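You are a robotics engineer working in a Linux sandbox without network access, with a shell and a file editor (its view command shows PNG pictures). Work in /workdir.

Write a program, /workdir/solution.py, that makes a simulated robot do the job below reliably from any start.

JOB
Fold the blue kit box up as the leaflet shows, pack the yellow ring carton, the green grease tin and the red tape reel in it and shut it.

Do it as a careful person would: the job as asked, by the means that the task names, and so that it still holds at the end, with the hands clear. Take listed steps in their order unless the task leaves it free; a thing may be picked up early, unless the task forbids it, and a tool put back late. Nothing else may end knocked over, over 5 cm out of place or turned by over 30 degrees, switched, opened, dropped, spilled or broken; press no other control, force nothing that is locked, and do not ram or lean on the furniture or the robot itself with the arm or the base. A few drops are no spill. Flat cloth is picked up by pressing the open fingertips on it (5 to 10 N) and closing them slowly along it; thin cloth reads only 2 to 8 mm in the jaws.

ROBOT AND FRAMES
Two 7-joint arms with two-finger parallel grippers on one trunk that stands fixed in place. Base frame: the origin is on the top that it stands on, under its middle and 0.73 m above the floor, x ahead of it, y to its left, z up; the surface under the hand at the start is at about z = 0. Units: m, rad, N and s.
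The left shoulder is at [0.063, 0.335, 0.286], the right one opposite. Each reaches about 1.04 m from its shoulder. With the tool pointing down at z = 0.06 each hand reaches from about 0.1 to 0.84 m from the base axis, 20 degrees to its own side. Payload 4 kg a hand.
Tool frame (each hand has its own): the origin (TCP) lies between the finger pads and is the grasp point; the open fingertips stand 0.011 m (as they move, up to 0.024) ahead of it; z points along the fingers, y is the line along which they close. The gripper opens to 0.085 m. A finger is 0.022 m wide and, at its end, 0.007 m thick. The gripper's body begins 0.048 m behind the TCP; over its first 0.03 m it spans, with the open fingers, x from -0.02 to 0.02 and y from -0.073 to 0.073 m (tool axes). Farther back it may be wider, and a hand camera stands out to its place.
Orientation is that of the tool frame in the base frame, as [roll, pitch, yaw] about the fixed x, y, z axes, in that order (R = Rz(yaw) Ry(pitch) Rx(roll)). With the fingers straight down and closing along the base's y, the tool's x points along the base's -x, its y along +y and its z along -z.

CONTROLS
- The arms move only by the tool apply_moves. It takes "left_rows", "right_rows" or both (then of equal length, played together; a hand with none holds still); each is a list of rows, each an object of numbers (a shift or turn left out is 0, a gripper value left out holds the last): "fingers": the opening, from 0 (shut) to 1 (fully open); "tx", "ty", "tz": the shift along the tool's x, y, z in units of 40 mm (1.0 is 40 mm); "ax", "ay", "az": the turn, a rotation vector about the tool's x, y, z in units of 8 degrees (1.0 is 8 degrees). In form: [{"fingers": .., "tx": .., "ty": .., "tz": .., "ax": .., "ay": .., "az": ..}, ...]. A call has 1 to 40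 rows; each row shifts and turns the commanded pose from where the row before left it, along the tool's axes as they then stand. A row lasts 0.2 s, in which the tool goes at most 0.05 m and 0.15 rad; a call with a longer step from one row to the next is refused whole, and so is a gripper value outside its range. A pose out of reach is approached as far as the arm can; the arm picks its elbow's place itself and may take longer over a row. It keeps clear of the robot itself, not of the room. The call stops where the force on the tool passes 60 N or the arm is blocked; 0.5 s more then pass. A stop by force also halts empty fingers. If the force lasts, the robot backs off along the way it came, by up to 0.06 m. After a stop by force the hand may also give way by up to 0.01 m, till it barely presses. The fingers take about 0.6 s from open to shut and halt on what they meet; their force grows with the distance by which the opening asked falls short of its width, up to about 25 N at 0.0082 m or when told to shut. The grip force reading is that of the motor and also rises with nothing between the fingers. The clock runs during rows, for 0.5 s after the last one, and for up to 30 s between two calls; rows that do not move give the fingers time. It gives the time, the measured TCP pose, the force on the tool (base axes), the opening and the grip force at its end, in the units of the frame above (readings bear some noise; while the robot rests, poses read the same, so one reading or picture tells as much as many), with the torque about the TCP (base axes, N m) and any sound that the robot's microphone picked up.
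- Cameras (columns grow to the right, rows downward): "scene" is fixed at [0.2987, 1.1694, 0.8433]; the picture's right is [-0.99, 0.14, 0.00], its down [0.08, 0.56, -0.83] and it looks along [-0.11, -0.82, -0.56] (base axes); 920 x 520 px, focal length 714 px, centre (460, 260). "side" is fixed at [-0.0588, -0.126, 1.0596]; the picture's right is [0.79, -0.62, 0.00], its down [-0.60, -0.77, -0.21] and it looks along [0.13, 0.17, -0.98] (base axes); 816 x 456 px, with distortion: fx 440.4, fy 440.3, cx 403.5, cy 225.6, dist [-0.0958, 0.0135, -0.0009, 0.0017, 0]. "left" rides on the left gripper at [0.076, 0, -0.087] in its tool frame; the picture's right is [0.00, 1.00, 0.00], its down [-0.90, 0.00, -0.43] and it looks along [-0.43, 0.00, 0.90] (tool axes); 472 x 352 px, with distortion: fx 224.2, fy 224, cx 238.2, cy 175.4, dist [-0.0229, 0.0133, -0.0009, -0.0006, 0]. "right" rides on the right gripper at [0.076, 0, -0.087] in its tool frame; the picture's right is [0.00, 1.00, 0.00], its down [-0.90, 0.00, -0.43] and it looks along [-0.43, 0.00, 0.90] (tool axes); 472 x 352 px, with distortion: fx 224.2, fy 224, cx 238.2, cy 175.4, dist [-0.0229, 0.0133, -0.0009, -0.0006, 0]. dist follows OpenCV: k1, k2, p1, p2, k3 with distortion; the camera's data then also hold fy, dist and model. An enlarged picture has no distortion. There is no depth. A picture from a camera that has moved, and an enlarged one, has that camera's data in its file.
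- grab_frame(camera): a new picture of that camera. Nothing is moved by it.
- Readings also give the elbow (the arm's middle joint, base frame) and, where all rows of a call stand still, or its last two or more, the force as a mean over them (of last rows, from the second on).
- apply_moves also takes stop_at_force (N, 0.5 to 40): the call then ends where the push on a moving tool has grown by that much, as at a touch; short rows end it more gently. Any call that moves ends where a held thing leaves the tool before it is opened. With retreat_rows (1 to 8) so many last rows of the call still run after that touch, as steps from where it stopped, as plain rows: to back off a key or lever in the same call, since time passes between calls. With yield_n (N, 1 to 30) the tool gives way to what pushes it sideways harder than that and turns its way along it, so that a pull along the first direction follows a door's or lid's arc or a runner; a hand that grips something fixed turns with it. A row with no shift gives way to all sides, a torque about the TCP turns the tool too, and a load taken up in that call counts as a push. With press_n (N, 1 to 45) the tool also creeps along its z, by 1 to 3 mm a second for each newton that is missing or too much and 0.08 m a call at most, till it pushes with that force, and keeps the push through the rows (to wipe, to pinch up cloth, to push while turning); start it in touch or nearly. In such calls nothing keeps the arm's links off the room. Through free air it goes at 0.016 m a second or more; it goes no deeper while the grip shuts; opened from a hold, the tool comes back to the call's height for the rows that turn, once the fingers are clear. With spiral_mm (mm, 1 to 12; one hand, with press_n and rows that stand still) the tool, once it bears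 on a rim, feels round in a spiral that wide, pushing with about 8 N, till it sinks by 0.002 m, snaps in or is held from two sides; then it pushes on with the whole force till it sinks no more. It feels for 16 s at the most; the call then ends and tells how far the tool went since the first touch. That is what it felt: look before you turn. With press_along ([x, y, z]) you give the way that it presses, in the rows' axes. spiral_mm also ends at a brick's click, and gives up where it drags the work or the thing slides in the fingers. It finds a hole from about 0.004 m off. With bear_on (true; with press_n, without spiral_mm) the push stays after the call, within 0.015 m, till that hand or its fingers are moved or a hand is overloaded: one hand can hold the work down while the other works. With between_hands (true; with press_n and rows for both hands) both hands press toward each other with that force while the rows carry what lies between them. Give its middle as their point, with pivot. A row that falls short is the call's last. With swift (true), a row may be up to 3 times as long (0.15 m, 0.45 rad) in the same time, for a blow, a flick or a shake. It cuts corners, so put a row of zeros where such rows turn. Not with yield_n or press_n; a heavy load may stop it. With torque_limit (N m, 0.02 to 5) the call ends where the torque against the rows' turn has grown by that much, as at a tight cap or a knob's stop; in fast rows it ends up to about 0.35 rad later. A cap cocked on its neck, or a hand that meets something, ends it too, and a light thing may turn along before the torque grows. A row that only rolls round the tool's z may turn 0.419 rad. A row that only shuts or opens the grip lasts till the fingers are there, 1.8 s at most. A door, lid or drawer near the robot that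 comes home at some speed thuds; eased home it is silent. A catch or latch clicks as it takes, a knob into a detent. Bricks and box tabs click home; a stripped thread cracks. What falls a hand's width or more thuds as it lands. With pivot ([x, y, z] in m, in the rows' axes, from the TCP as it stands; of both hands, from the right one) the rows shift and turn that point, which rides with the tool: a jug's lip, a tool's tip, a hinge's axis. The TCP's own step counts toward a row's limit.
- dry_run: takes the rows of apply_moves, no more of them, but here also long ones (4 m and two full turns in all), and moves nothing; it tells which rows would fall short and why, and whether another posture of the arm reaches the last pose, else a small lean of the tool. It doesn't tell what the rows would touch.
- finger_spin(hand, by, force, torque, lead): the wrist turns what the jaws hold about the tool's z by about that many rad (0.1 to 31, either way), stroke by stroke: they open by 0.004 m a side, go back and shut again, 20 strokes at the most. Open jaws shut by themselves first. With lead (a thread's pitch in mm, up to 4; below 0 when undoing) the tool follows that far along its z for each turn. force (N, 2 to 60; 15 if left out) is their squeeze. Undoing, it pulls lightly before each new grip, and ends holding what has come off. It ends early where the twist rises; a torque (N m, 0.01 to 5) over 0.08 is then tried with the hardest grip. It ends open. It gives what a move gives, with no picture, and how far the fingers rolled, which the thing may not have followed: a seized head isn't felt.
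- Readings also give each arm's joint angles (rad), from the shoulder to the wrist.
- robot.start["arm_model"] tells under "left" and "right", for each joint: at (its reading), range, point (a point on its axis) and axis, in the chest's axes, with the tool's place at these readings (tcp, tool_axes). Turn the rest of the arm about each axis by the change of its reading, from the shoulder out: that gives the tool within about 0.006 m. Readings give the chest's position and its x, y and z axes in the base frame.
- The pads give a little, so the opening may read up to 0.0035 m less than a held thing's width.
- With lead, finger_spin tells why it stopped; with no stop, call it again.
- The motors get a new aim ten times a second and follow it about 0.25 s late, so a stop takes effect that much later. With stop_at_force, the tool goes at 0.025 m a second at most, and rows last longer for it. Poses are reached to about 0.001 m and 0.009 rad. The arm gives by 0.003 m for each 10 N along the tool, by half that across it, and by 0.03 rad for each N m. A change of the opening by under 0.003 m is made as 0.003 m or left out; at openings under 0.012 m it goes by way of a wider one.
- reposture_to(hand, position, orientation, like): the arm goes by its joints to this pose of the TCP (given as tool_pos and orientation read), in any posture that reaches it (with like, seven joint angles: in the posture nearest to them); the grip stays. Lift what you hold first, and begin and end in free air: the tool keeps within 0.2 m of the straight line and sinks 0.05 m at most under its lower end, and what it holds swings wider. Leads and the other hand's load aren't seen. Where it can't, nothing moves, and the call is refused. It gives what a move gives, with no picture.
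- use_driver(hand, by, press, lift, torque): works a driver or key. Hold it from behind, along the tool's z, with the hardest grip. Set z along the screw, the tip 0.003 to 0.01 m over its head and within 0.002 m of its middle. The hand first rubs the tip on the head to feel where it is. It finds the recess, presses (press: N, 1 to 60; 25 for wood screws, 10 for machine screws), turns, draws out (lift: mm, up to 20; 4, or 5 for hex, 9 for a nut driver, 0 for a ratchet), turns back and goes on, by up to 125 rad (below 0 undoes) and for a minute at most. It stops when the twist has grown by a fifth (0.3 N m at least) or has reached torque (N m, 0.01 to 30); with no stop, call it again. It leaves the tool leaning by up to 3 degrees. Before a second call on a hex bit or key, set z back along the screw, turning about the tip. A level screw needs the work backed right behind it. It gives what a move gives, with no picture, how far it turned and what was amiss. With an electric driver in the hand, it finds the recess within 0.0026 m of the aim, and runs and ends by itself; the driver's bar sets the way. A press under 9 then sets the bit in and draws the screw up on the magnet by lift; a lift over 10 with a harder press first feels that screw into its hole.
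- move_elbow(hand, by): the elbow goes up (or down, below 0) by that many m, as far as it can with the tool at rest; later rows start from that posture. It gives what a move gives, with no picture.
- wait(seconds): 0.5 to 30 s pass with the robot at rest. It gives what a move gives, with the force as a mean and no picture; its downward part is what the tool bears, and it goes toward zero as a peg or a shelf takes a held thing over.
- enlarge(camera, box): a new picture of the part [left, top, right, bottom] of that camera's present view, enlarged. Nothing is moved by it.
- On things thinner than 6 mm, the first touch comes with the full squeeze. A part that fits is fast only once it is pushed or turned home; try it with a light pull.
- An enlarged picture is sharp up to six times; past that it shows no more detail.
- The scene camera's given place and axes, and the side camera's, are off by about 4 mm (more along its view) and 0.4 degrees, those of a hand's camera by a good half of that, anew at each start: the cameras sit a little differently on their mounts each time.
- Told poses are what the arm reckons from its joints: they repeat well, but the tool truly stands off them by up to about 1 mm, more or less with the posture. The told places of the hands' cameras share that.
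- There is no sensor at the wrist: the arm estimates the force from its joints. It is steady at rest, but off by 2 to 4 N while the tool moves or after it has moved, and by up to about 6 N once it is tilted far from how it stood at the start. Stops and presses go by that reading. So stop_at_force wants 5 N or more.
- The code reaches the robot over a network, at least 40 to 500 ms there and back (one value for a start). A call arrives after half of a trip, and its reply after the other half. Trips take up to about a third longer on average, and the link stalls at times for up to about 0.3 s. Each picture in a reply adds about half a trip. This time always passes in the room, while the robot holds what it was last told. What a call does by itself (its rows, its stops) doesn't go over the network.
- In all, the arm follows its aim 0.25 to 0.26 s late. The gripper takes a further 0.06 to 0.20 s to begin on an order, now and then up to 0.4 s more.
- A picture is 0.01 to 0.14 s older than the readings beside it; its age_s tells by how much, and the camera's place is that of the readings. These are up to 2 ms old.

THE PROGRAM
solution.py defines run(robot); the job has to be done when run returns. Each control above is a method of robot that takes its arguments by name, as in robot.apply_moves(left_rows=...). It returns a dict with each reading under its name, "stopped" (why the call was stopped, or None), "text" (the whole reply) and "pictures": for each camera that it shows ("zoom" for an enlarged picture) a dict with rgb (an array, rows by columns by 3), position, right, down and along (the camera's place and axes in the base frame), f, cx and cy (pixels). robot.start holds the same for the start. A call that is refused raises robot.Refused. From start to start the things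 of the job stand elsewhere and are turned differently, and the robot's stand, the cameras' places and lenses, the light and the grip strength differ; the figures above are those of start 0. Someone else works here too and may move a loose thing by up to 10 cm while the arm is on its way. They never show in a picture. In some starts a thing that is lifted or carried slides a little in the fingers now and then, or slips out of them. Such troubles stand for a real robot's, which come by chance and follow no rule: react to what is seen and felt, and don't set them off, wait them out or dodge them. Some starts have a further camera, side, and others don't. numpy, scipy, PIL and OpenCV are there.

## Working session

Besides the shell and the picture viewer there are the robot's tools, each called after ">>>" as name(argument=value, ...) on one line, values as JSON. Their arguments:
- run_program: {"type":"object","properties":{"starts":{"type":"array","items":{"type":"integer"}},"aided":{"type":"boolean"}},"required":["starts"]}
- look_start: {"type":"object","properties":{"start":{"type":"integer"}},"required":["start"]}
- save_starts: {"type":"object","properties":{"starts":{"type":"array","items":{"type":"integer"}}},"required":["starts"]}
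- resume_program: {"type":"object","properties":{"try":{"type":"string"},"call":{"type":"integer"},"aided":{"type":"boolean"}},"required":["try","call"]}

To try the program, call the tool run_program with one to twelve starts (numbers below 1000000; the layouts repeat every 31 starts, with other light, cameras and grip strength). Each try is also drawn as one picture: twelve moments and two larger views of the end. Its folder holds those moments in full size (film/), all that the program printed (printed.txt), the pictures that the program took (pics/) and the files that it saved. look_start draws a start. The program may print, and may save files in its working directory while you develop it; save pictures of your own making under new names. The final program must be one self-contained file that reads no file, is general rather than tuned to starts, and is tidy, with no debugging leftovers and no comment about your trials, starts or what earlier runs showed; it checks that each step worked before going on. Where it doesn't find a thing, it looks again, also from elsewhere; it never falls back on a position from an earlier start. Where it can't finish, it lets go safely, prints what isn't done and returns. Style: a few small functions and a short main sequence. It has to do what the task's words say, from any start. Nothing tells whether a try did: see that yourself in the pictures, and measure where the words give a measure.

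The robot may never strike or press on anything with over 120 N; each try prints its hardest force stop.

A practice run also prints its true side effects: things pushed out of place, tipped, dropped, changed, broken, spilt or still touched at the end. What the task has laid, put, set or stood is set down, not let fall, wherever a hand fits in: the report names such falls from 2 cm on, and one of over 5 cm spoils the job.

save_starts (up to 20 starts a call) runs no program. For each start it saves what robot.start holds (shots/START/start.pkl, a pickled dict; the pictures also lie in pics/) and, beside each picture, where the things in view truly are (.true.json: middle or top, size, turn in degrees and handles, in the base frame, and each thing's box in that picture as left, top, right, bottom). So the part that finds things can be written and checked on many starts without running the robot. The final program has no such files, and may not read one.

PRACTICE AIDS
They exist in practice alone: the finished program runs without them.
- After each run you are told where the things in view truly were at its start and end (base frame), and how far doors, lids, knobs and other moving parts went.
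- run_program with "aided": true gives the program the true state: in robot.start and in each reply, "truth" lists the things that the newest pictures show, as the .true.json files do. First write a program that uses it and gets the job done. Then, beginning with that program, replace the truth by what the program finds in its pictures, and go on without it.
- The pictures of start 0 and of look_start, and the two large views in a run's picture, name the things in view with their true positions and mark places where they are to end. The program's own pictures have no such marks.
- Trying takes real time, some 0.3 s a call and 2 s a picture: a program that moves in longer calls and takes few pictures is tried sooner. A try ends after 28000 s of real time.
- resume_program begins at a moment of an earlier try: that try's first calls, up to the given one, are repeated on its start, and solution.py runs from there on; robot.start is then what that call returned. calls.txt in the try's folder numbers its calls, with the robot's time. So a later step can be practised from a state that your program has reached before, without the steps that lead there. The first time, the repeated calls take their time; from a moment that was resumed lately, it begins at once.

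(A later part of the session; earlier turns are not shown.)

```bash
cd /workdir; wc -l src/*.py exp/*.py; cat mk2; cat src/a_geom.py
```

```text
   315 src/a_geom.py
   361 src/b_vision.py
   451 src/c_motion.py
   396 src/d_jobs.py
    25 src/dev.py
   245 src/e_main.py
    19 exp/e1.py
    17 exp/e10.py
     9 exp/e11.py
    17 exp/e12.py
     7 exp/e13.py
    17 exp/e14.py
    17 exp/e15.py
    34 exp/e16.py
    18 exp/e17.py
    24 exp/e18.py
    17 exp/e19.py
    23 exp/e2.py
    16 exp/e20.py
    16 exp/e21.py
    14 exp/e22.py
    19 exp/e23.py
    19 exp/e24.py
    16 exp/e25.py
    32 exp/e26.py
    21 exp/e27.py
    25 exp/e28.py
    21 exp/e29.py
    17 exp/e3.py
    29 exp/e30.py
    30 exp/e31.py
    19 exp/e32.py
    18 exp/e33.py
    24 exp/e34.py
    27 exp/e4.py
    17 exp/e5.py
    18 exp/e6.py
    39 exp/e7.py
    23 exp/e8.py
     9 exp/e9.py
   126 exp/r1.py
    14 exp/s1.py
     1 exp/w.py
    23 exp/x0.py
     7 exp/x1.py
    22 exp/x2.py
    34 exp/x3.py
    22 exp/x4.py
    17 exp/x5.py
    30 exp/x6.py
     6 exp/x7.py
     5 exp/x8.py
  2788 total
#!/bin/sh
cd /workdir; cat src/a_geom.py src/b_vision.py src/c_motion.py $(ls src/d_*.py src/e_*.py 2>/dev/null) src/dev.py "$@" > solution.py
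"""Fold the blue kit box, pack the carton, the tin and the reel in it and shut it.

Lengths are in mm and angles in degrees, except where the robot is spoken to.
Poses are 4 x 4 matrices, and most functions take whole arrays of them.
"""
import re
from collections import Counter, namedtuple
from functools import partial
from types import SimpleNamespace

import cv2
import numpy as np
from scipy import ndimage
from scipy.optimize import least_squares
from scipy.spatial.transform import Rotation

X, Y, Z = range(3)
LEFT, RIGHT = 1, -1
HANDS = {LEFT: "left", RIGHT: "right"}
RNG = np.random.default_rng(0)


class Trouble(Exception):
    """A step did not go as planned."""


# ---------------------------------------------------------------- geometry

def sin(angle):
    return np.sin(np.radians(angle))


def cos(angle):
    return np.cos(np.radians(angle))


def bearing(x, y):
    return np.degrees(np.arctan2(y, x))


def wrap(angle):
    return (angle + 180) % 360 - 180


def length(vectors):
    return np.sqrt(np.einsum("...i,...i", vectors, vectors))


def shift(x=0.0, y=0.0, z=0.0):
    pose = np.tile(np.eye(4), np.broadcast(x, y, z).shape + (1, 1))
    pose[..., 0, 3], pose[..., 1, 3], pose[..., 2, 3] = x, y, z
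    return pose


def turn(axis, angle):
    i, j = (axis + 1) % 3, (axis + 2) % 3
    pose = np.tile(np.eye(4), np.shape(angle) + (1, 1))
    pose[..., i, i] = pose[..., j, j] = cos(angle)
    pose[..., j, i], pose[..., i, j] = sin(angle), -sin(angle)
    return pose


def place(x, y, yaw):
    return shift(x, y) @ turn(Z, yaw)


def spot_of(pose):
    """The x, y and yaw of a pose."""
    return pose[0, 3], pose[1, 3], bearing(pose[0, 0], pose[1, 0])


def inverse(pose):
    return np.linalg.inv(pose)


def apply(pose, points):
    return points @ pose[..., :3, :3].swapaxes(-1, -2) + pose[..., None, :3, 3]


def aim(yaw, lean_x=0.0, lean_y=0.0):
    """Fingers down and hand camera toward yaw, the wrist leaning toward +x and +y."""
    return turn(X, -lean_y) @ turn(Y, lean_x) @ turn(Z, yaw) @ turn(X, 180)


def search(cost, ranges, islands=16, rounds=18, size=24, guess=None, enough=-np.inf):
    """Minimise cost by cross-entropy searches run side by side, dropping the poor ones.

    ranges maps each name to (low, high) or to a list of choices. cost is given all
    candidates at once, as columns under those names. Returns the best and its cost.
    """
    names = list(ranges)
    chosen = np.array([isinstance(ranges[name], list) for name in names])
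    low, high = np.array([(min(ranges[name]), max(ranges[name])) for name in names], float).T
    mean = RNG.uniform(low, high, (islands, len(names)))
    for i, name in enumerate(names):
        if chosen[i]:
            mean[:, i] = RNG.permutation(np.resize(RNG.permutation(ranges[name]), islands))
        if guess and name in guess:
            mean[:max(1, islands // 4), i] = guess[name]
    spread = np.tile(np.where(chosen, 0, (high - low) / 4), (islands, 1))
    best = mean
    for step in range(rounds):
        trials = mean[:, None] + spread[:, None] * RNG.normal(size=(len(mean), size, len(names)))
        trials = np.clip(trials, low, high)
        trials[:, 0], trials[:, 1] = best, mean
        columns = trials.reshape(-1, len(names)).T[..., None]
        costs = cost(SimpleNamespace(**dict(zip(names, columns)))).reshape(-1, size)
        elite = np.take_along_axis(trials, costs.argsort(1)[:, :size // 5, None], 1)
        spread = 0.55 * spread + 0.5 * np.sqrt(((elite - mean[:, None]) ** 2).mean(1))
        keep = costs.min(1).argsort()[:max(2, len(mean) // 2) if step % 4 == 3 else None]
        best, mean, spread = elite[keep, 0], elite[keep].mean(1), spread[keep]
        if costs.min() <= enough:
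            break
    return SimpleNamespace(**dict(zip(names, best[0]))), costs.min()


def one(choice):
    """A result of search in the form in which its cost takes candidates."""
    return SimpleNamespace(**{name: np.full((1, 1), value) for name, value in vars(choice).items()})


# ---------------------------------------------------------------- the arms

UPPER_ARM, FOREARM, WRIST_TO_TOOL = 421, 314, 310
OPEN, PAD_HALF_WIDTH, PAD_THICKNESS = 85, 11, 7
HAND_CAMERA = shift(76, 0, -87) @ turn(Y, -25.5) @ turn(Z, 90)
FINGER_BALLS = 8
PALM_BALLS = [(0, 0, -95, 40), (80, 0, -92, 21), (50, 0, -108, 16), (-46, 0, -100, 26),
              (0, 0, -140, 46), (55, 20, -160, 28), (55, -20, -160, 28), (0, 0, -195, 46)]
HAND_BALLS = FINGER_BALLS + 2 + len(PALM_BALLS)


def tip(width):
    """How far the fingertips stand ahead of the tool's origin at this opening."""
    return np.sqrt(57.5 ** 2 - (37 - (OPEN - width) / 2) ** 2) - 33


def shoulder(side):
    return shift(60, 330 * side, 286)


def joints(tool, side):
    """Joints 1, 2 and 4 to 7 that put the tool there with the elbow straight up."""
    wrist = tool[..., :3, 3] - WRIST_TO_TOOL * tool[..., :3, 2] - shoulder(side)[..., :3, 3]
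    span = np.clip(length(wrist), 150, UPPER_ARM + FOREARM - 1)
    bend = np.arccos((span ** 2 - UPPER_ARM ** 2 - FOREARM ** 2) / (2 * UPPER_ARM * FOREARM))
    azimuth = bearing(wrist[..., 0], wrist[..., 1])
    stoop = (bearing(wrist[..., 2], length(wrist[..., :2]))
             - bearing(UPPER_ARM + FOREARM * np.cos(bend), FOREARM * np.sin(bend)))
    hand = turn(Y, -stoop - np.degrees(bend)) @ turn(Z, -azimuth) @ tool
    return np.stack([azimuth, stoop, np.degrees(bend), bearing(hand[..., 0, 2], hand[..., 1, 2]),
                     bearing(hand[..., 2, 2], length(hand[..., :2, 2])),
                     bearing(hand[..., 2, 0], -hand[..., 2, 1])], -1)


def tool_pose(angles, side):
    azimuth, stoop, bend, twist, nod, roll = np.moveaxis(angles, -1, 0)
    return (shoulder(side) @ turn(Z, azimuth) @ turn(Y, stoop) @ shift(z=UPPER_ARM)
            @ turn(Y, bend) @ shift(z=FOREARM) @ turn(Z, twist) @ turn(Y, nod)
            @ turn(Z, roll + 180) @ shift(z=WRIST_TO_TOOL))


def elbow_place(angles, side):
    azimuth, stoop = angles[..., 0], angles[..., 1]
    way = np.stack([sin(stoop) * cos(azimuth), sin(stoop) * sin(azimuth), cos(stoop)], -1)
    return shoulder(side)[..., :3, 3] + UPPER_ARM * way


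def joint_slack(tool, side, angles):
    """How far, about in mm, the arm is from its limits and from a straight wrist."""
    span = length(tool[..., :3, 3] - WRIST_TO_TOOL * tool[..., :3, 2] - shoulder(side)[..., :3, 3])
    azimuth, _, _, twist, nod, roll = np.moveaxis(angles, -1, 0)
    return np.min([span - 265, 710 - span, 160 - abs(azimuth), 2 * (110 - nod), 155 - abs(roll),
                   150 * (sin(nod) * (cos(twist) + 0.5 * abs(sin(twist))) - 0.2)], 0)


def hand_balls(width):
    """Balls (x, y, z, radius) that cover a hand, in its tool frame; fingers first."""
    end, face = tip(width), width / 2
    finger = [(-6.5, face + 3.5, end - 4.5, 5), (6.5, face + 3.5, end - 4.5, 5),
              (0, face + 4, end - 21, 11), (0, face + 14, end - 46, 18)]
    knuckle = (0, 43 + 0.07 * width, -64 - 0.2 * width, 24)
    return np.array([(x, y * half, z, radius) for x, y, z, radius in finger + [knuckle]
                     for half in (1, -1)] + PALM_BALLS)


def arm_balls(tool, width, side, angles):
    """Middles and radii of balls that cover hand and arm, for a row of poses and openings."""
    hand = np.array([hand_balls(w) for w in np.broadcast_to(width, tool.shape[-3])])
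    top, elbow = shoulder(side)[..., :3, 3], elbow_place(angles, side)
    wrist = tool[..., :3, 3] - WRIST_TO_TOOL * tool[..., :3, 2]
    limbs = ([wrist + 55 * tool[..., :3, 2]] + [wrist + s * (elbow - wrist) for s in (0, .25, .5, .75)]
             + [elbow + s * (top - elbow) for s in (0, .2, .4, .58)])
    middles = np.concatenate([apply(tool, hand[..., :3]), np.stack(limbs, -2)], -2)
    radii = np.r_[hand[0, :, 3], 52, 66, 54, 56, 64, 80, 66, 60, 56]
    return middles.astype(np.float32), radii.astype(np.float32)


def gap_between(first, second):
    """The least gap between two sets of balls."""
    (a, a_radii), (b, b_radii) = first, second
    squares = (a * a).sum(-1)[..., None] + (b * b).sum(-1)[..., None, :] - 2 * a @ b.swapaxes(-1, -2)
    return (np.sqrt(np.maximum(squares, 0)) - (a_radii[:, None] + b_radii)).min((-1, -2))


# ---------------------------------------------------------------- the box and what goes in it

CARD, WALL_HEIGHT, ITEM_HEIGHT = 3, 42, 18
Panel = namedtuple("Panel", "parent hinge outline")
Block = namedtuple("Block", "into half rounding")


def blank():
    """The flat blank: x across it, y toward the lid. A hinge is (x, y, outward direction)."""
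    def mirrored(half):
        return half + [(-x, y) for x, y in half[::-1]]

    panels = {
        "base": Panel(None, None, mirrored([(81.5, -81.6), (81.5, 81.7)])),
        "front wall": Panel("base", (0, -81.6, -90), mirrored([(83, -120.6), (83, -81.6)])),
        "wall top": Panel("front wall", (0, -120.6, -90), mirrored([(79, -127.5), (79, -120.6)])),
        "inner wall": Panel("wall top", (0, -127.5, -90), mirrored([(76, -163.5), (79, -127.5)])),
        "back wall": Panel("base", (0, 81.7, 90), mirrored([(83, 81.7), (83, 120.5)])),
        "lid": Panel("back wall", (0, 120.5, 90), mirrored([(77, 120.5), (77, 273.6)])),
        "lid flap": Panel("lid", (0, 273.6, 90), mirrored([(72, 273.6), (60, 304)]))}
    for name, s in (("left", -1), ("right", 1)):
        side = name + " side"
        for part, parent, (x, y, outward), outline in (
                (" side", "base", (81.5, 0, 90 - 90 * s),
                 [(81.5, -78.3), (120.5, -78.3), (120.5, 78.3), (81.5, 78.3)]),
                (" front ear", side, (102, -78.3, -90),
                 [(84.5, -127.5), (108, -127.5), (119, -108), (119, -78.3), (84.5, -78.3)]),
                (" back ear", side, (102, 78.3, 90),
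                 [(84.5, 78.3), (119, 78.3), (119, 105), (108, 124), (84.5, 124)]),
                (" lid wing", "lid", (77, 208, 90 - 90 * s),
                 [(77, 127), (83, 128), (89, 131.5), (97, 140.5), (103, 150.5), (107.5, 162),
                  (107.5, 255), (77, 266)])):
            panels[name + part] = Panel(parent, (s * x, y, outward),
                                        [(s * u, v) for u, v in outline[::s]])
    return panels


PANELS = blank()
HINGES = list(PANELS)[1:]
BOUNDS = {name: np.c_[(np.min(panel.outline, 0), np.max(panel.outline, 0)), (0, CARD)]
          for name, panel in PANELS.items()}
INSIDE = np.array([(-68, -61), (68, 64.5)])
Item = namedtuple("Item", "colour length width round")
ITEMS = {"ring carton": Item("yellow", 70, 42, False), "grease tin": Item("green", 50, 50, True),
         "tape reel": Item("red", 54, 54, True)}


def folded(angles):
    """For each panel, the move from the flat blank to its place at these hinge angles."""
    poses = {"base": shift()}
    for name in HINGES:
        hinge = shift(z=CARD / 2) @ place(*PANELS[name].hinge)
        poses[name] = poses[PANELS[name].parent] @ hinge @ turn(Y, -angles[name]) @ inverse(hinge)
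    return poses


def border(outline, step):
    """Points along a closed outline, and the outline's direction at each."""
    points, ways = [], []
    for a, b in zip(np.array(outline, float), np.roll(outline, -1, 0)):
        count = int(np.ceil(length(b - a) / step))
        points += [a + (b - a) * (i + 0.5) / count for i in range(count)]
        ways += [(b - a) / length(b - a)] * count
    return np.array(points), np.array(ways)


def lifted(points, z):
    return np.c_[points, np.full(len(points), z)]


def box_points(angles, step, panels=PANELS):
    """Points along the edges of the panels, in the box's frame."""
    return np.vstack([apply(pose, lifted(np.vstack([border(PANELS[name].outline, step)[0],
                                                    PANELS[name].outline]), CARD / 2))
                      for name, pose in folded(angles).items() if name in panels])


def standing(angles, but=()):
    """The panels that stand off the table, as blocks in the box's frame."""
    return [Block(shift(*-BOUNDS[name].mean(0)) @ inverse(pose), np.ptp(BOUNDS[name], axis=0) / 2, 0)
            for name, pose in folded(angles).items() if name not in but
            and apply(pose, lifted(PANELS[name].outline, 0))[:, 2].max() > 8]


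def item_block(name, pose):
    item = ITEMS[name]
    rounding = item.round * item.width / 2
    return Block(inverse(pose @ shift(z=ITEM_HEIGHT / 2)),
                 np.array([item.length / 2 - rounding, item.width / 2 - rounding, ITEM_HEIGHT / 2]), rounding)


def gap_to_blocks(middles, radii, blocks):
    """The least gap between each set of balls and the blocks."""
    points = middles.reshape(-1, 3).T.astype(np.float32)
    gap = np.full(points.shape[1], 999, np.float32)
    for into, half, rounding in blocks:
        into = into.astype(np.float32)
        x, y, z = abs(into[:3, :3] @ points + into[:3, 3:]) - half[:, None].astype(np.float32)
        flat = np.hypot(np.maximum(x, 0), np.maximum(y, 0)) + np.minimum(np.maximum(x, y), 0) - rounding
        gap = np.minimum(gap, np.where(z > 0, np.hypot(np.maximum(flat, 0), z), flat))
    return (gap.reshape(middles.shape[:-1]) - radii).min(-1)


def item_rim(name, z=0.0):
    item = ITEMS[name]
    if item.round:
        ways = np.arange(0, 360, 15)
        return lifted(np.c_[cos(ways), sin(ways)] * item.width / 2, z)
    corners = np.array([(1, 1), (-1, 1), (-1, -1), (1, -1)]) * (item.length, item.width) / 2
    return lifted(np.r_[corners, border(corners, 20)[0]], z)
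```

```bash
cd /workdir; cat src/b_vision.py
```

```text
# ---------------------------------------------------------------- pictures

class Picture:
    """An undistorted picture, sorted by colour, with the place of its camera."""

    def __init__(self, camera, data, mount, robot_balls):
        self.camera, self.robot_balls = camera, robot_balls
        self.told = shift(*np.multiply(data["position"], 1000))
        axes = np.transpose([data["right"], data["down"], data["along"]])
        self.told[:3, :3] = Rotation.from_matrix(axes).as_matrix()
        self.pose = self.told @ mount
        self.focal = np.array([data["f"], data.get("fy", data["f"])])
        self.centre = np.array([data["cx"], data["cy"]]) - 0.5
        lens = np.eye(3)
        lens[:2, :2], lens[:2, 2] = np.diag(self.focal), self.centre
        rgb = cv2.undistort(np.ascontiguousarray(data["rgb"]), lens,
                            np.array(data.get("dist", np.zeros(5)), float)).astype(np.float32)
        self.size = np.array(rgb.shape[1::-1])
        self.sort_colours(rgb)

    def sort_colours(self, rgb):
        """The wood of the table serves as the white balance."""
        logs = np.log(cv2.GaussianBlur(rgb, (0, 0), 0.8) + 8)
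        red, blue = logs[..., 0] - logs[..., 1], logs[..., 2] - logs[..., 1]
        wood = (red - blue > 0.5) & (abs(red + 0.7 * blue) < 0.3)
        cast = 0.07, -0.11
        if wood.mean() > 0.05:
            wood &= red - blue > np.median((red - blue)[wood])
            cast = np.median(red[wood]) - 0.255, np.median(blue[wood]) + 0.37
        red, blue = red - cast[0], blue - cast[1]
        warmth, tint, lit = red - blue, red + 0.69 * blue, logs.max(-1) > 4
        self.colours = {"blue": warmth < -0.42,
                        "wood": (warmth > 0.28) & (abs(tint) < 0.12) & lit,
                        "yellow": (tint < -0.13) & (red > -0.1) & (blue < -0.22) & lit,
                        "green": (red < -0.2) & (blue < 0.05),
                        "red": (red > 0.35) & (tint > 0.28) & lit}
        self.card = cv2.GaussianBlur(rgb[..., 2] - 0.4 * rgb[..., 0], (0, 0), 0.6)
        self.coolness = -warmth

    def project(self, points, pose=None):
        """Pixels of points; those behind the camera land far outside the picture."""
        local = apply(inverse(self.pose if pose is None else pose), points)
        return local[..., :2] / np.maximum(local[..., 2:], 1e-3) * self.focal + self.centre

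    def rays(self, pixels):
        rays = lifted((pixels - self.centre) / self.focal, 1) @ self.pose[:3, :3].T
        return rays / length(rays)[:, None]

    def holds(self, pixels, margin=0):
        return ((pixels >= margin) & (pixels <= self.size - 1 - margin)).all(-1)

    def read(self, image, pixels, order=0):
        return ndimage.map_coordinates(image.astype(np.float32, copy=False),
                                       np.moveaxis(pixels[..., ::-1], -1, 0), order=order)

    def hidden(self, points):
        """Whether the robot stands between the camera and each point."""
        middles, radii = self.robot_balls
        middles, points = middles - self.pose[:3, 3], points - self.pose[:3, 3]
        along = (points / length(points)[:, None]) @ middles.T
        covered = (middles ** 2).sum(-1) - along ** 2 < (radii + 1) ** 2
        return (covered & (along > 0) & (length(middles) > radii + 5)
                & (along < length(points)[:, None])).any(-1)


def from_above(pictures, colour, points):
    """Whether any picture shows this colour at each of the points."""
    return np.any([picture.read(picture.colours[colour], picture.project(points))
                   for picture in pictures], 0)


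def grid(low, high, step):
    ticks = [np.arange(a, b, step) for a, b in zip(low, high)]
    return np.stack(np.meshgrid(*ticks, [0.0], indexing="ij"), -1)[..., 0, :]


# ---------------------------------------------------------------- finding the box

def prisms():
    """Each panel, and each tab, as (panel, outline, bounding planes, which faces are blue)."""
    shapes = [(name, panel.outline) for name, panel in PANELS.items()]
    shapes += [("inner wall", [(x, -166.5), (x + 34, -166.5), (x + 34, -163.5), (x, -163.5)])
               for x in (-62, 28)]
    for name, outline in shapes:
        middles, ways = border(outline, 1000)
        normals = ways[:, ::-1] * (1, -1)
        planes = np.r_[np.c_[lifted(normals, 0), -(normals * middles).sum(1)],
                       [(0, 0, -1, 0), (0, 0, 1, -CARD)]]
        joined = [any(cv2.pointPolygonTest(np.float32(other), tuple(point), False) > 0
                      for _, other in shapes) for point in middles + 0.5 * normals]
        yield name, outline, planes, np.array(joined + [True, True])


PRISMS = list(prisms())


def cast_rays(origin, rays, poses):
    """How far each ray goes until it meets the box, and whether it is blue there."""
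    depth, blue = np.full(len(rays), np.inf), np.zeros(len(rays), bool)
    for name, _, planes, blue_faces in PRISMS:
        planes = planes @ inverse(poses[name])
        rate = rays @ planes[:, :3].T + 1e-12
        reach = -(planes[:, :3] @ origin + planes[:, 3]) / rate
        entry = np.where(rate < 0, reach, -np.inf)
        hit = entry.max(1) < np.minimum(np.where(rate > 0, reach, np.inf).min(1), depth)
        depth[hit], blue[hit] = entry[hit].max(1), blue_faces[entry[hit].argmax(1)]
    return depth, blue


def edge_marks():
    """Points on the edges of both faces of the flat blank: panel, point and direction."""
    marks = [(list(PANELS).index(name), *point, z, *way, 0) for name, outline, _, _ in PRISMS
             for point, way in zip(*border(outline, 5)) for z in (0, CARD)]
    marks = np.array(marks)
    return marks[:, 0].astype(int), marks[:, 1:4], marks[:, 4:]


MARK_PANEL, MARK_POINT, MARK_WAY = edge_marks()


def box_state(values):
    """Panel poses in the room from x, y, yaw and the hinge angles."""
    values = np.moveaxis(values, -1, 0)
    return {name: place(*values[:3]) @ pose
            for name, pose in folded(dict(zip(HINGES, values[3:]))).items()}


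def marks_at(poses, marks, ahead=0):
    stack = np.stack(list(poses.values()), -3)[..., MARK_PANEL[marks], :, :]
    return apply(stack, (MARK_POINT + ahead * MARK_WAY)[marks, None])[..., 0, :]


def blue_borders(picture, poses):
    """The marks at which blue should end in the picture: index, pixel and outward normal."""
    marks = np.arange(len(MARK_PANEL))
    points = marks_at(poses, marks)
    marks = marks[picture.holds(picture.project(points), 5) & ~picture.hidden(points)]
    pixels, eye = picture.project(points[marks]), picture.pose[:3, 3]
    normals = (picture.project(marks_at(poses, marks, 1)) - pixels)[:, ::-1] * (1, -1)
    normals /= length(normals)[:, None] + 1e-9
    depths, blue = zip(*(cast_rays(eye, picture.rays(pixels + s * normals), poses) for s in (-.2, .2)))
    seen = (blue[0] != blue[1]) & (np.minimum(*depths) > length(points[marks] - eye) - 4)
    return marks[seen], pixels[seen], (normals * np.where(blue[0], 1, -1)[:, None])[seen]


def border_offsets(picture, pixels, normals, reach):
    """How many pixels farther out the blue really ends; NaN where no such border is near."""
    steps = np.arange(-reach - 2, reach + 2.1, 0.5)
    line = pixels[:, None] + steps[:, None] * normals[:, None]
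    card, cool = picture.read(picture.card, line, 1), picture.read(picture.coolness, line, 1)
    drop = card[:, :-2] - card[:, 2:]
    before, here, after = drop[:, 2:-4], drop[:, 3:-3], drop[:, 4:-2]
    good = ((here >= before) & (here > after) & (here > 0.08 * card[:, :-8] + 1.5)
            & (cool[:, :-8] > 0.4) & (cool[:, :-8] - np.minimum(cool[:, 8:], cool[:, 6:-2]) > 0.2))
    best = np.where(good, here / (1 + (steps[4:-4] / reach) ** 2), -1).argmax(1)[:, None]
    before, here, after, good = (np.take_along_axis(a, best, 1)[:, 0] for a in (before, here, after, good))
    peak = steps[4:-4][best[:, 0]] + 0.25 * (after - before) / (2 * here - before - after + 1e-6)
    return np.where(good, peak, np.nan)


def agreement(pictures, values):
    """For each expected bit of border: its panel, and whether the pictures show it there."""
    poses, panels, found = box_state(values), [], []
    for picture in pictures:
        marks, pixels, normals = blue_borders(picture, poses)
        panels.append(MARK_PANEL[marks])
        found.append(abs(border_offsets(picture, pixels, normals, 2)) < 1.5)
    return np.concatenate(panels), np.concatenate(found)


def mount_pose(values):
    x, y, z, a, b, c = np.moveaxis(values, -1, 0)
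    return shift(x, y, z) @ turn(X, a) @ turn(Y, b) @ turn(Z, c)


def fit_borders(pictures, values, doubt, cameras=()):
    """Fit the box's values, each within its doubt, and the mounts of the named cameras."""
    count = len(values)
    prior = np.r_[values, np.zeros(6 * len(cameras))]
    doubt = np.r_[doubt, [2.5, 2.5, 2.5, 0.3, 0.3, 0.3] * len(cameras)]
    values = prior.copy()
    for reach in (9, 7, 5, 3, 2, 2):
        nudged = values + 0.01 * np.r_[np.zeros((1, len(values))), np.eye(len(values))]
        poses = box_state(nudged[:, :count])
        matrix, vector = np.diag(doubt ** -2.0), (prior - values) / doubt ** 2
        for picture in pictures:
            eyes = picture.pose[None]
            if picture.camera in cameras:
                at = count + 6 * cameras.index(picture.camera)
                eyes = picture.told @ mount_pose(nudged[:, at:at + 6])
                picture.pose = eyes[0]
            marks, pixels, normals = blue_borders(picture, {name: p[0] for name, p in poses.items()})
            offsets = border_offsets(picture, pixels, normals, reach)
            slopes = ((picture.project(marks_at(poses, marks), eyes)[1:] - pixels) * normals).sum(-1) / 0.01
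            weights = np.nan_to_num(0.5 / (1 + (3 * offsets / reach) ** 2))
            matrix += (slopes * weights) @ slopes.T
            vector += slopes @ (weights * np.nan_to_num(offsets))
        values += np.linalg.solve(matrix, vector)
    return values[:count], dict(zip(cameras, mount_pose(values[count:].reshape(-1, 6))))


def rough_place(pictures, values, reach, twist):
    """The place, within reach and twist of values, at which the box covers most blue."""
    faces = []
    for name, pose in folded(dict(zip(HINGES, values[3:]))).items():
        points = grid(BOUNDS[name][0, :2] + 4, BOUNDS[name][1, :2], 22).reshape(-1, 3)
        faces.append(apply(pose, points + (0, 0, CARD)))
    faces = np.vstack(faces)
    blues = [cv2.GaussianBlur(np.float32(p.colours["blue"]) - 1.5 * np.float32(p.colours["wood"]),
                              (0, 0), 2) for p in pictures]

    def cost(p):
        points = apply(place(p.x, p.y, p.yaw)[:, 0], faces)
        votes = sum(picture.read(blue, picture.project(points)) for picture, blue in zip(pictures, blues))
        return -np.clip(votes, -1.5, 1).mean(-1)

    x, y, yaw = values[:3]
    best, _ = search(cost, {"x": (x - reach, x + reach), "y": (y - reach, y + reach),
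                            "yaw": (yaw - twist, yaw + twist)}, islands=32, rounds=20)
    return np.r_[best.x, best.y, best.yaw, values[3:]]


def scan_hinge(pictures, values, name):
    """The angle of one hinge that the pictures bear out best; its present one if they don't tell."""
    def score(angle):
        _, found = agreement(pictures, np.r_[values[:at], angle, values[at + 1:]])
        return found.sum() - 0.7 * (~found).sum()

    at = 3 + HINGES.index(name)
    angles = np.r_[values[at], np.arange(-63 if name.endswith("ear") else 0, 113, 3.5)]
    scores = np.array([score(angle) for angle in angles]) - 0.04 * abs(angles - values[at])
    return angles[scores.argmax()]


# ---------------------------------------------------------------- finding the items

Sighting = namedtuple("Sighting", "x y yaw doubt")
COMPASS = np.c_[cos(np.arange(0, 360, 10)), sin(np.arange(0, 360, 10))]


def fit_item(picture, name, pixels):
    """The place at which the item's outline fits round these pixels."""
    def misfit(values):
        outline = picture.project(apply(place(*values), rims))
        return ((outline @ COMPASS.T).max(0) - extent) * scale

    rims = np.r_[item_rim(name, 1), item_rim(name, ITEM_HEIGHT + 1)]
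    extent = (pixels @ COMPASS.T).max(0)
    eye, ray = picture.pose[:3, 3], picture.rays(pixels.mean(0)[None])[0]
    distance = (eye[2] - ITEM_HEIGHT / 2) / max(-ray[2], 0.05)
    scale = distance / picture.focal[0]
    if not 500 < len(pixels) * scale ** 2 < 15000:
        return None
    fit = min((least_squares(misfit, [*(eye + distance * ray)[:2], yaw], loss="soft_l1", max_nfev=25)
               for yaw in ([0] if ITEMS[name].round else [0, 60, 120])), key=lambda f: f.cost)
    return Sighting(*fit.x, np.abs(fit.fun).mean() + distance / 300)


def sightings(pictures, name):
    """Everything of the item's colour and about its shape, surest first."""
    found = []
    for picture in pictures:
        mask = cv2.morphologyEx(np.uint8(picture.colours[ITEMS[name].colour]), cv2.MORPH_CLOSE,
                                np.ones((5, 5)))
        count, labels, stats, _ = cv2.connectedComponentsWithStats(mask)
        for label in range(1, count):
            if stats[label, cv2.CC_STAT_AREA] > 40:
                found.append(fit_item(picture, name, np.argwhere(labels == label)[:, ::-1]))
    return sorted((s for s in found if s and s.doubt < 10), key=lambda s: s.doubt)


# ---------------------------------------------------------------- the room

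def signed_distance(solid, step):
    outside, inside = ndimage.distance_transform_edt(~solid), ndimage.distance_transform_edt(solid)
    return np.float32(step * np.where(solid, 0.5 - inside, outside - 0.5))


class Room:
    """The table, the walls at its back and ends, and whatever stands on it for good."""
    STEP = 10
    STAND_HEIGHT, STAND_SLOPE, CLUTTER_HEIGHT = 275, 1.96, 100

    def __init__(self, pictures, box, items):
        self.pictures, self.box = pictures, box
        self.find_table()
        self.low = np.array([-950.0, -1100.0, 0.0])
        cells = grid(self.low[:2], (950, 1100), self.STEP)
        points = apply(self.frame, cells)
        on_table = self.on_table(points)
        trunk = self.trunk_heights(points, 0)
        bare = from_above(pictures, "wood", points) | self.under_blank(points, 15)
        bare |= self.trunk_heights(points, 25) > 0
        for item in items:
            bare |= length(points[..., :2] - item[:2]) < 60
        taken = ndimage.binary_opening(on_table & ~bare, np.ones((3, 3)))
        heights = np.maximum(self.clutter_heights(taken), trunk)
        heights[(cells[..., 0] > self.extent[1, 0]) | (cells[..., 1] < self.extent[0, 1])
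                | (cells[..., 1] > self.extent[1, 1])] = 2000
        self.heights = heights
        self.space = signed_distance(np.arange(0, 800, self.STEP) < heights[..., None], self.STEP)
        self.floor = signed_distance(taken | ~on_table, self.STEP)[..., None]
        self.into = (inverse(self.frame @ shift(*self.low))[:3] / self.STEP).astype(np.float32)

    def on_table(self, points):
        points = apply(inverse(self.frame), points)[..., :2]
        return ((points > self.extent[0]) & (points < self.extent[1])).all(-1)

    def under_blank(self, points, margin):
        x, y, _ = np.moveaxis(apply(inverse(self.box), points), -1, 0)
        return (abs(x) < np.interp(y, (-165, -128, 124, 255, 304), (76, 120, 120, 108, 60)) + margin) & (
            abs(y - 69) < 235 + margin)

    @staticmethod
    def trunk_heights(points, margin):
        """The arms' feet and the mast between them."""
        x, y = points[..., 0], abs(points[..., 1])
        return np.select([(x < 30 + margin) & (x > -350) & (y < 35 + margin),
                          np.hypot(x - 60, y - 330) < 52 + margin,
                          (np.hypot(x, y) < 54 + margin) | (abs(x) < 88 + margin) & (y < 28 + margin)],
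                         [2000, 330, 120])

    def find_table(self):
        """frame has its x across the table toward the back wall; extent is the table in it."""
        points = grid((-900, -1100), (1100, 1100), self.STEP)
        wood = ndimage.binary_opening(from_above(self.pictures, "wood", points), np.ones((4, 4)))
        labels, _ = ndimage.label(wood)
        wood &= np.bincount(labels.ravel())[labels] > 150
        ways = np.arange(0, 180, 0.5)
        across = points[wood][:, :2] @ np.array([cos(ways), sin(ways)])
        way = ways[np.ptp(np.percentile(across, (0.5, 99.5), axis=0), axis=0).argmin()]
        print_on_leaflet = from_above(self.pictures, "blue", points) & ~self.under_blank(points, 30)
        offsets = apply(turn(Z, -way), points[print_on_leaflet] - self.box[:3, 3])
        self.frame = turn(Z, way + 180 * (np.sign(offsets[abs(offsets[:, 1]) < 500, 0]).sum() < 0))
        feet = apply(inverse(self.frame), np.array([shoulder(side)[:3, 3] for side in HANDS]))[:, :2]
        known = np.r_[apply(inverse(self.frame), points[wood])[:, :2], feet + (60, 150), feet - (0, 150)]
        self.extent = np.array([known.min(0), known.max(0)]) + [[-5], [5]]

    def clutter_heights(self, taken):
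        """What reaches far back is a leaflet's stand, which slopes away; the rest is low."""
        runs, _ = ndimage.label(taken, [[0, 1, 0]] * 3)
        rows = np.indices(taken.shape)[0]
        behind = rows - ndimage.minimum(rows, runs, np.arange(runs.max() + 1))[runs]
        slope = np.minimum(self.STAND_SLOPE * self.STEP * (behind + 1), self.STAND_HEIGHT)
        deep = np.bincount(runs.ravel())[runs] * self.STEP > 110
        heights = taken * np.where(deep, slope, self.CLUTTER_HEIGHT)
        return ndimage.grey_dilation(heights, (1, 5))

    def lookup(self, field, points):
        cells = self.into[:, :3] @ points.reshape(-1, 3).T.astype(np.float32) + self.into[:, 3:] + 0.5
        index = np.ravel_multi_index(cells.astype(int), field.shape, mode="clip")
        return field.ravel()[index].reshape(points.shape[:-1])

    def gap(self, points):
        return self.lookup(self.space, points)

    def floor_gap(self, points):
        """How far inside the bare table top each point lies, seen from above."""
        return self.lookup(self.floor, points)
```

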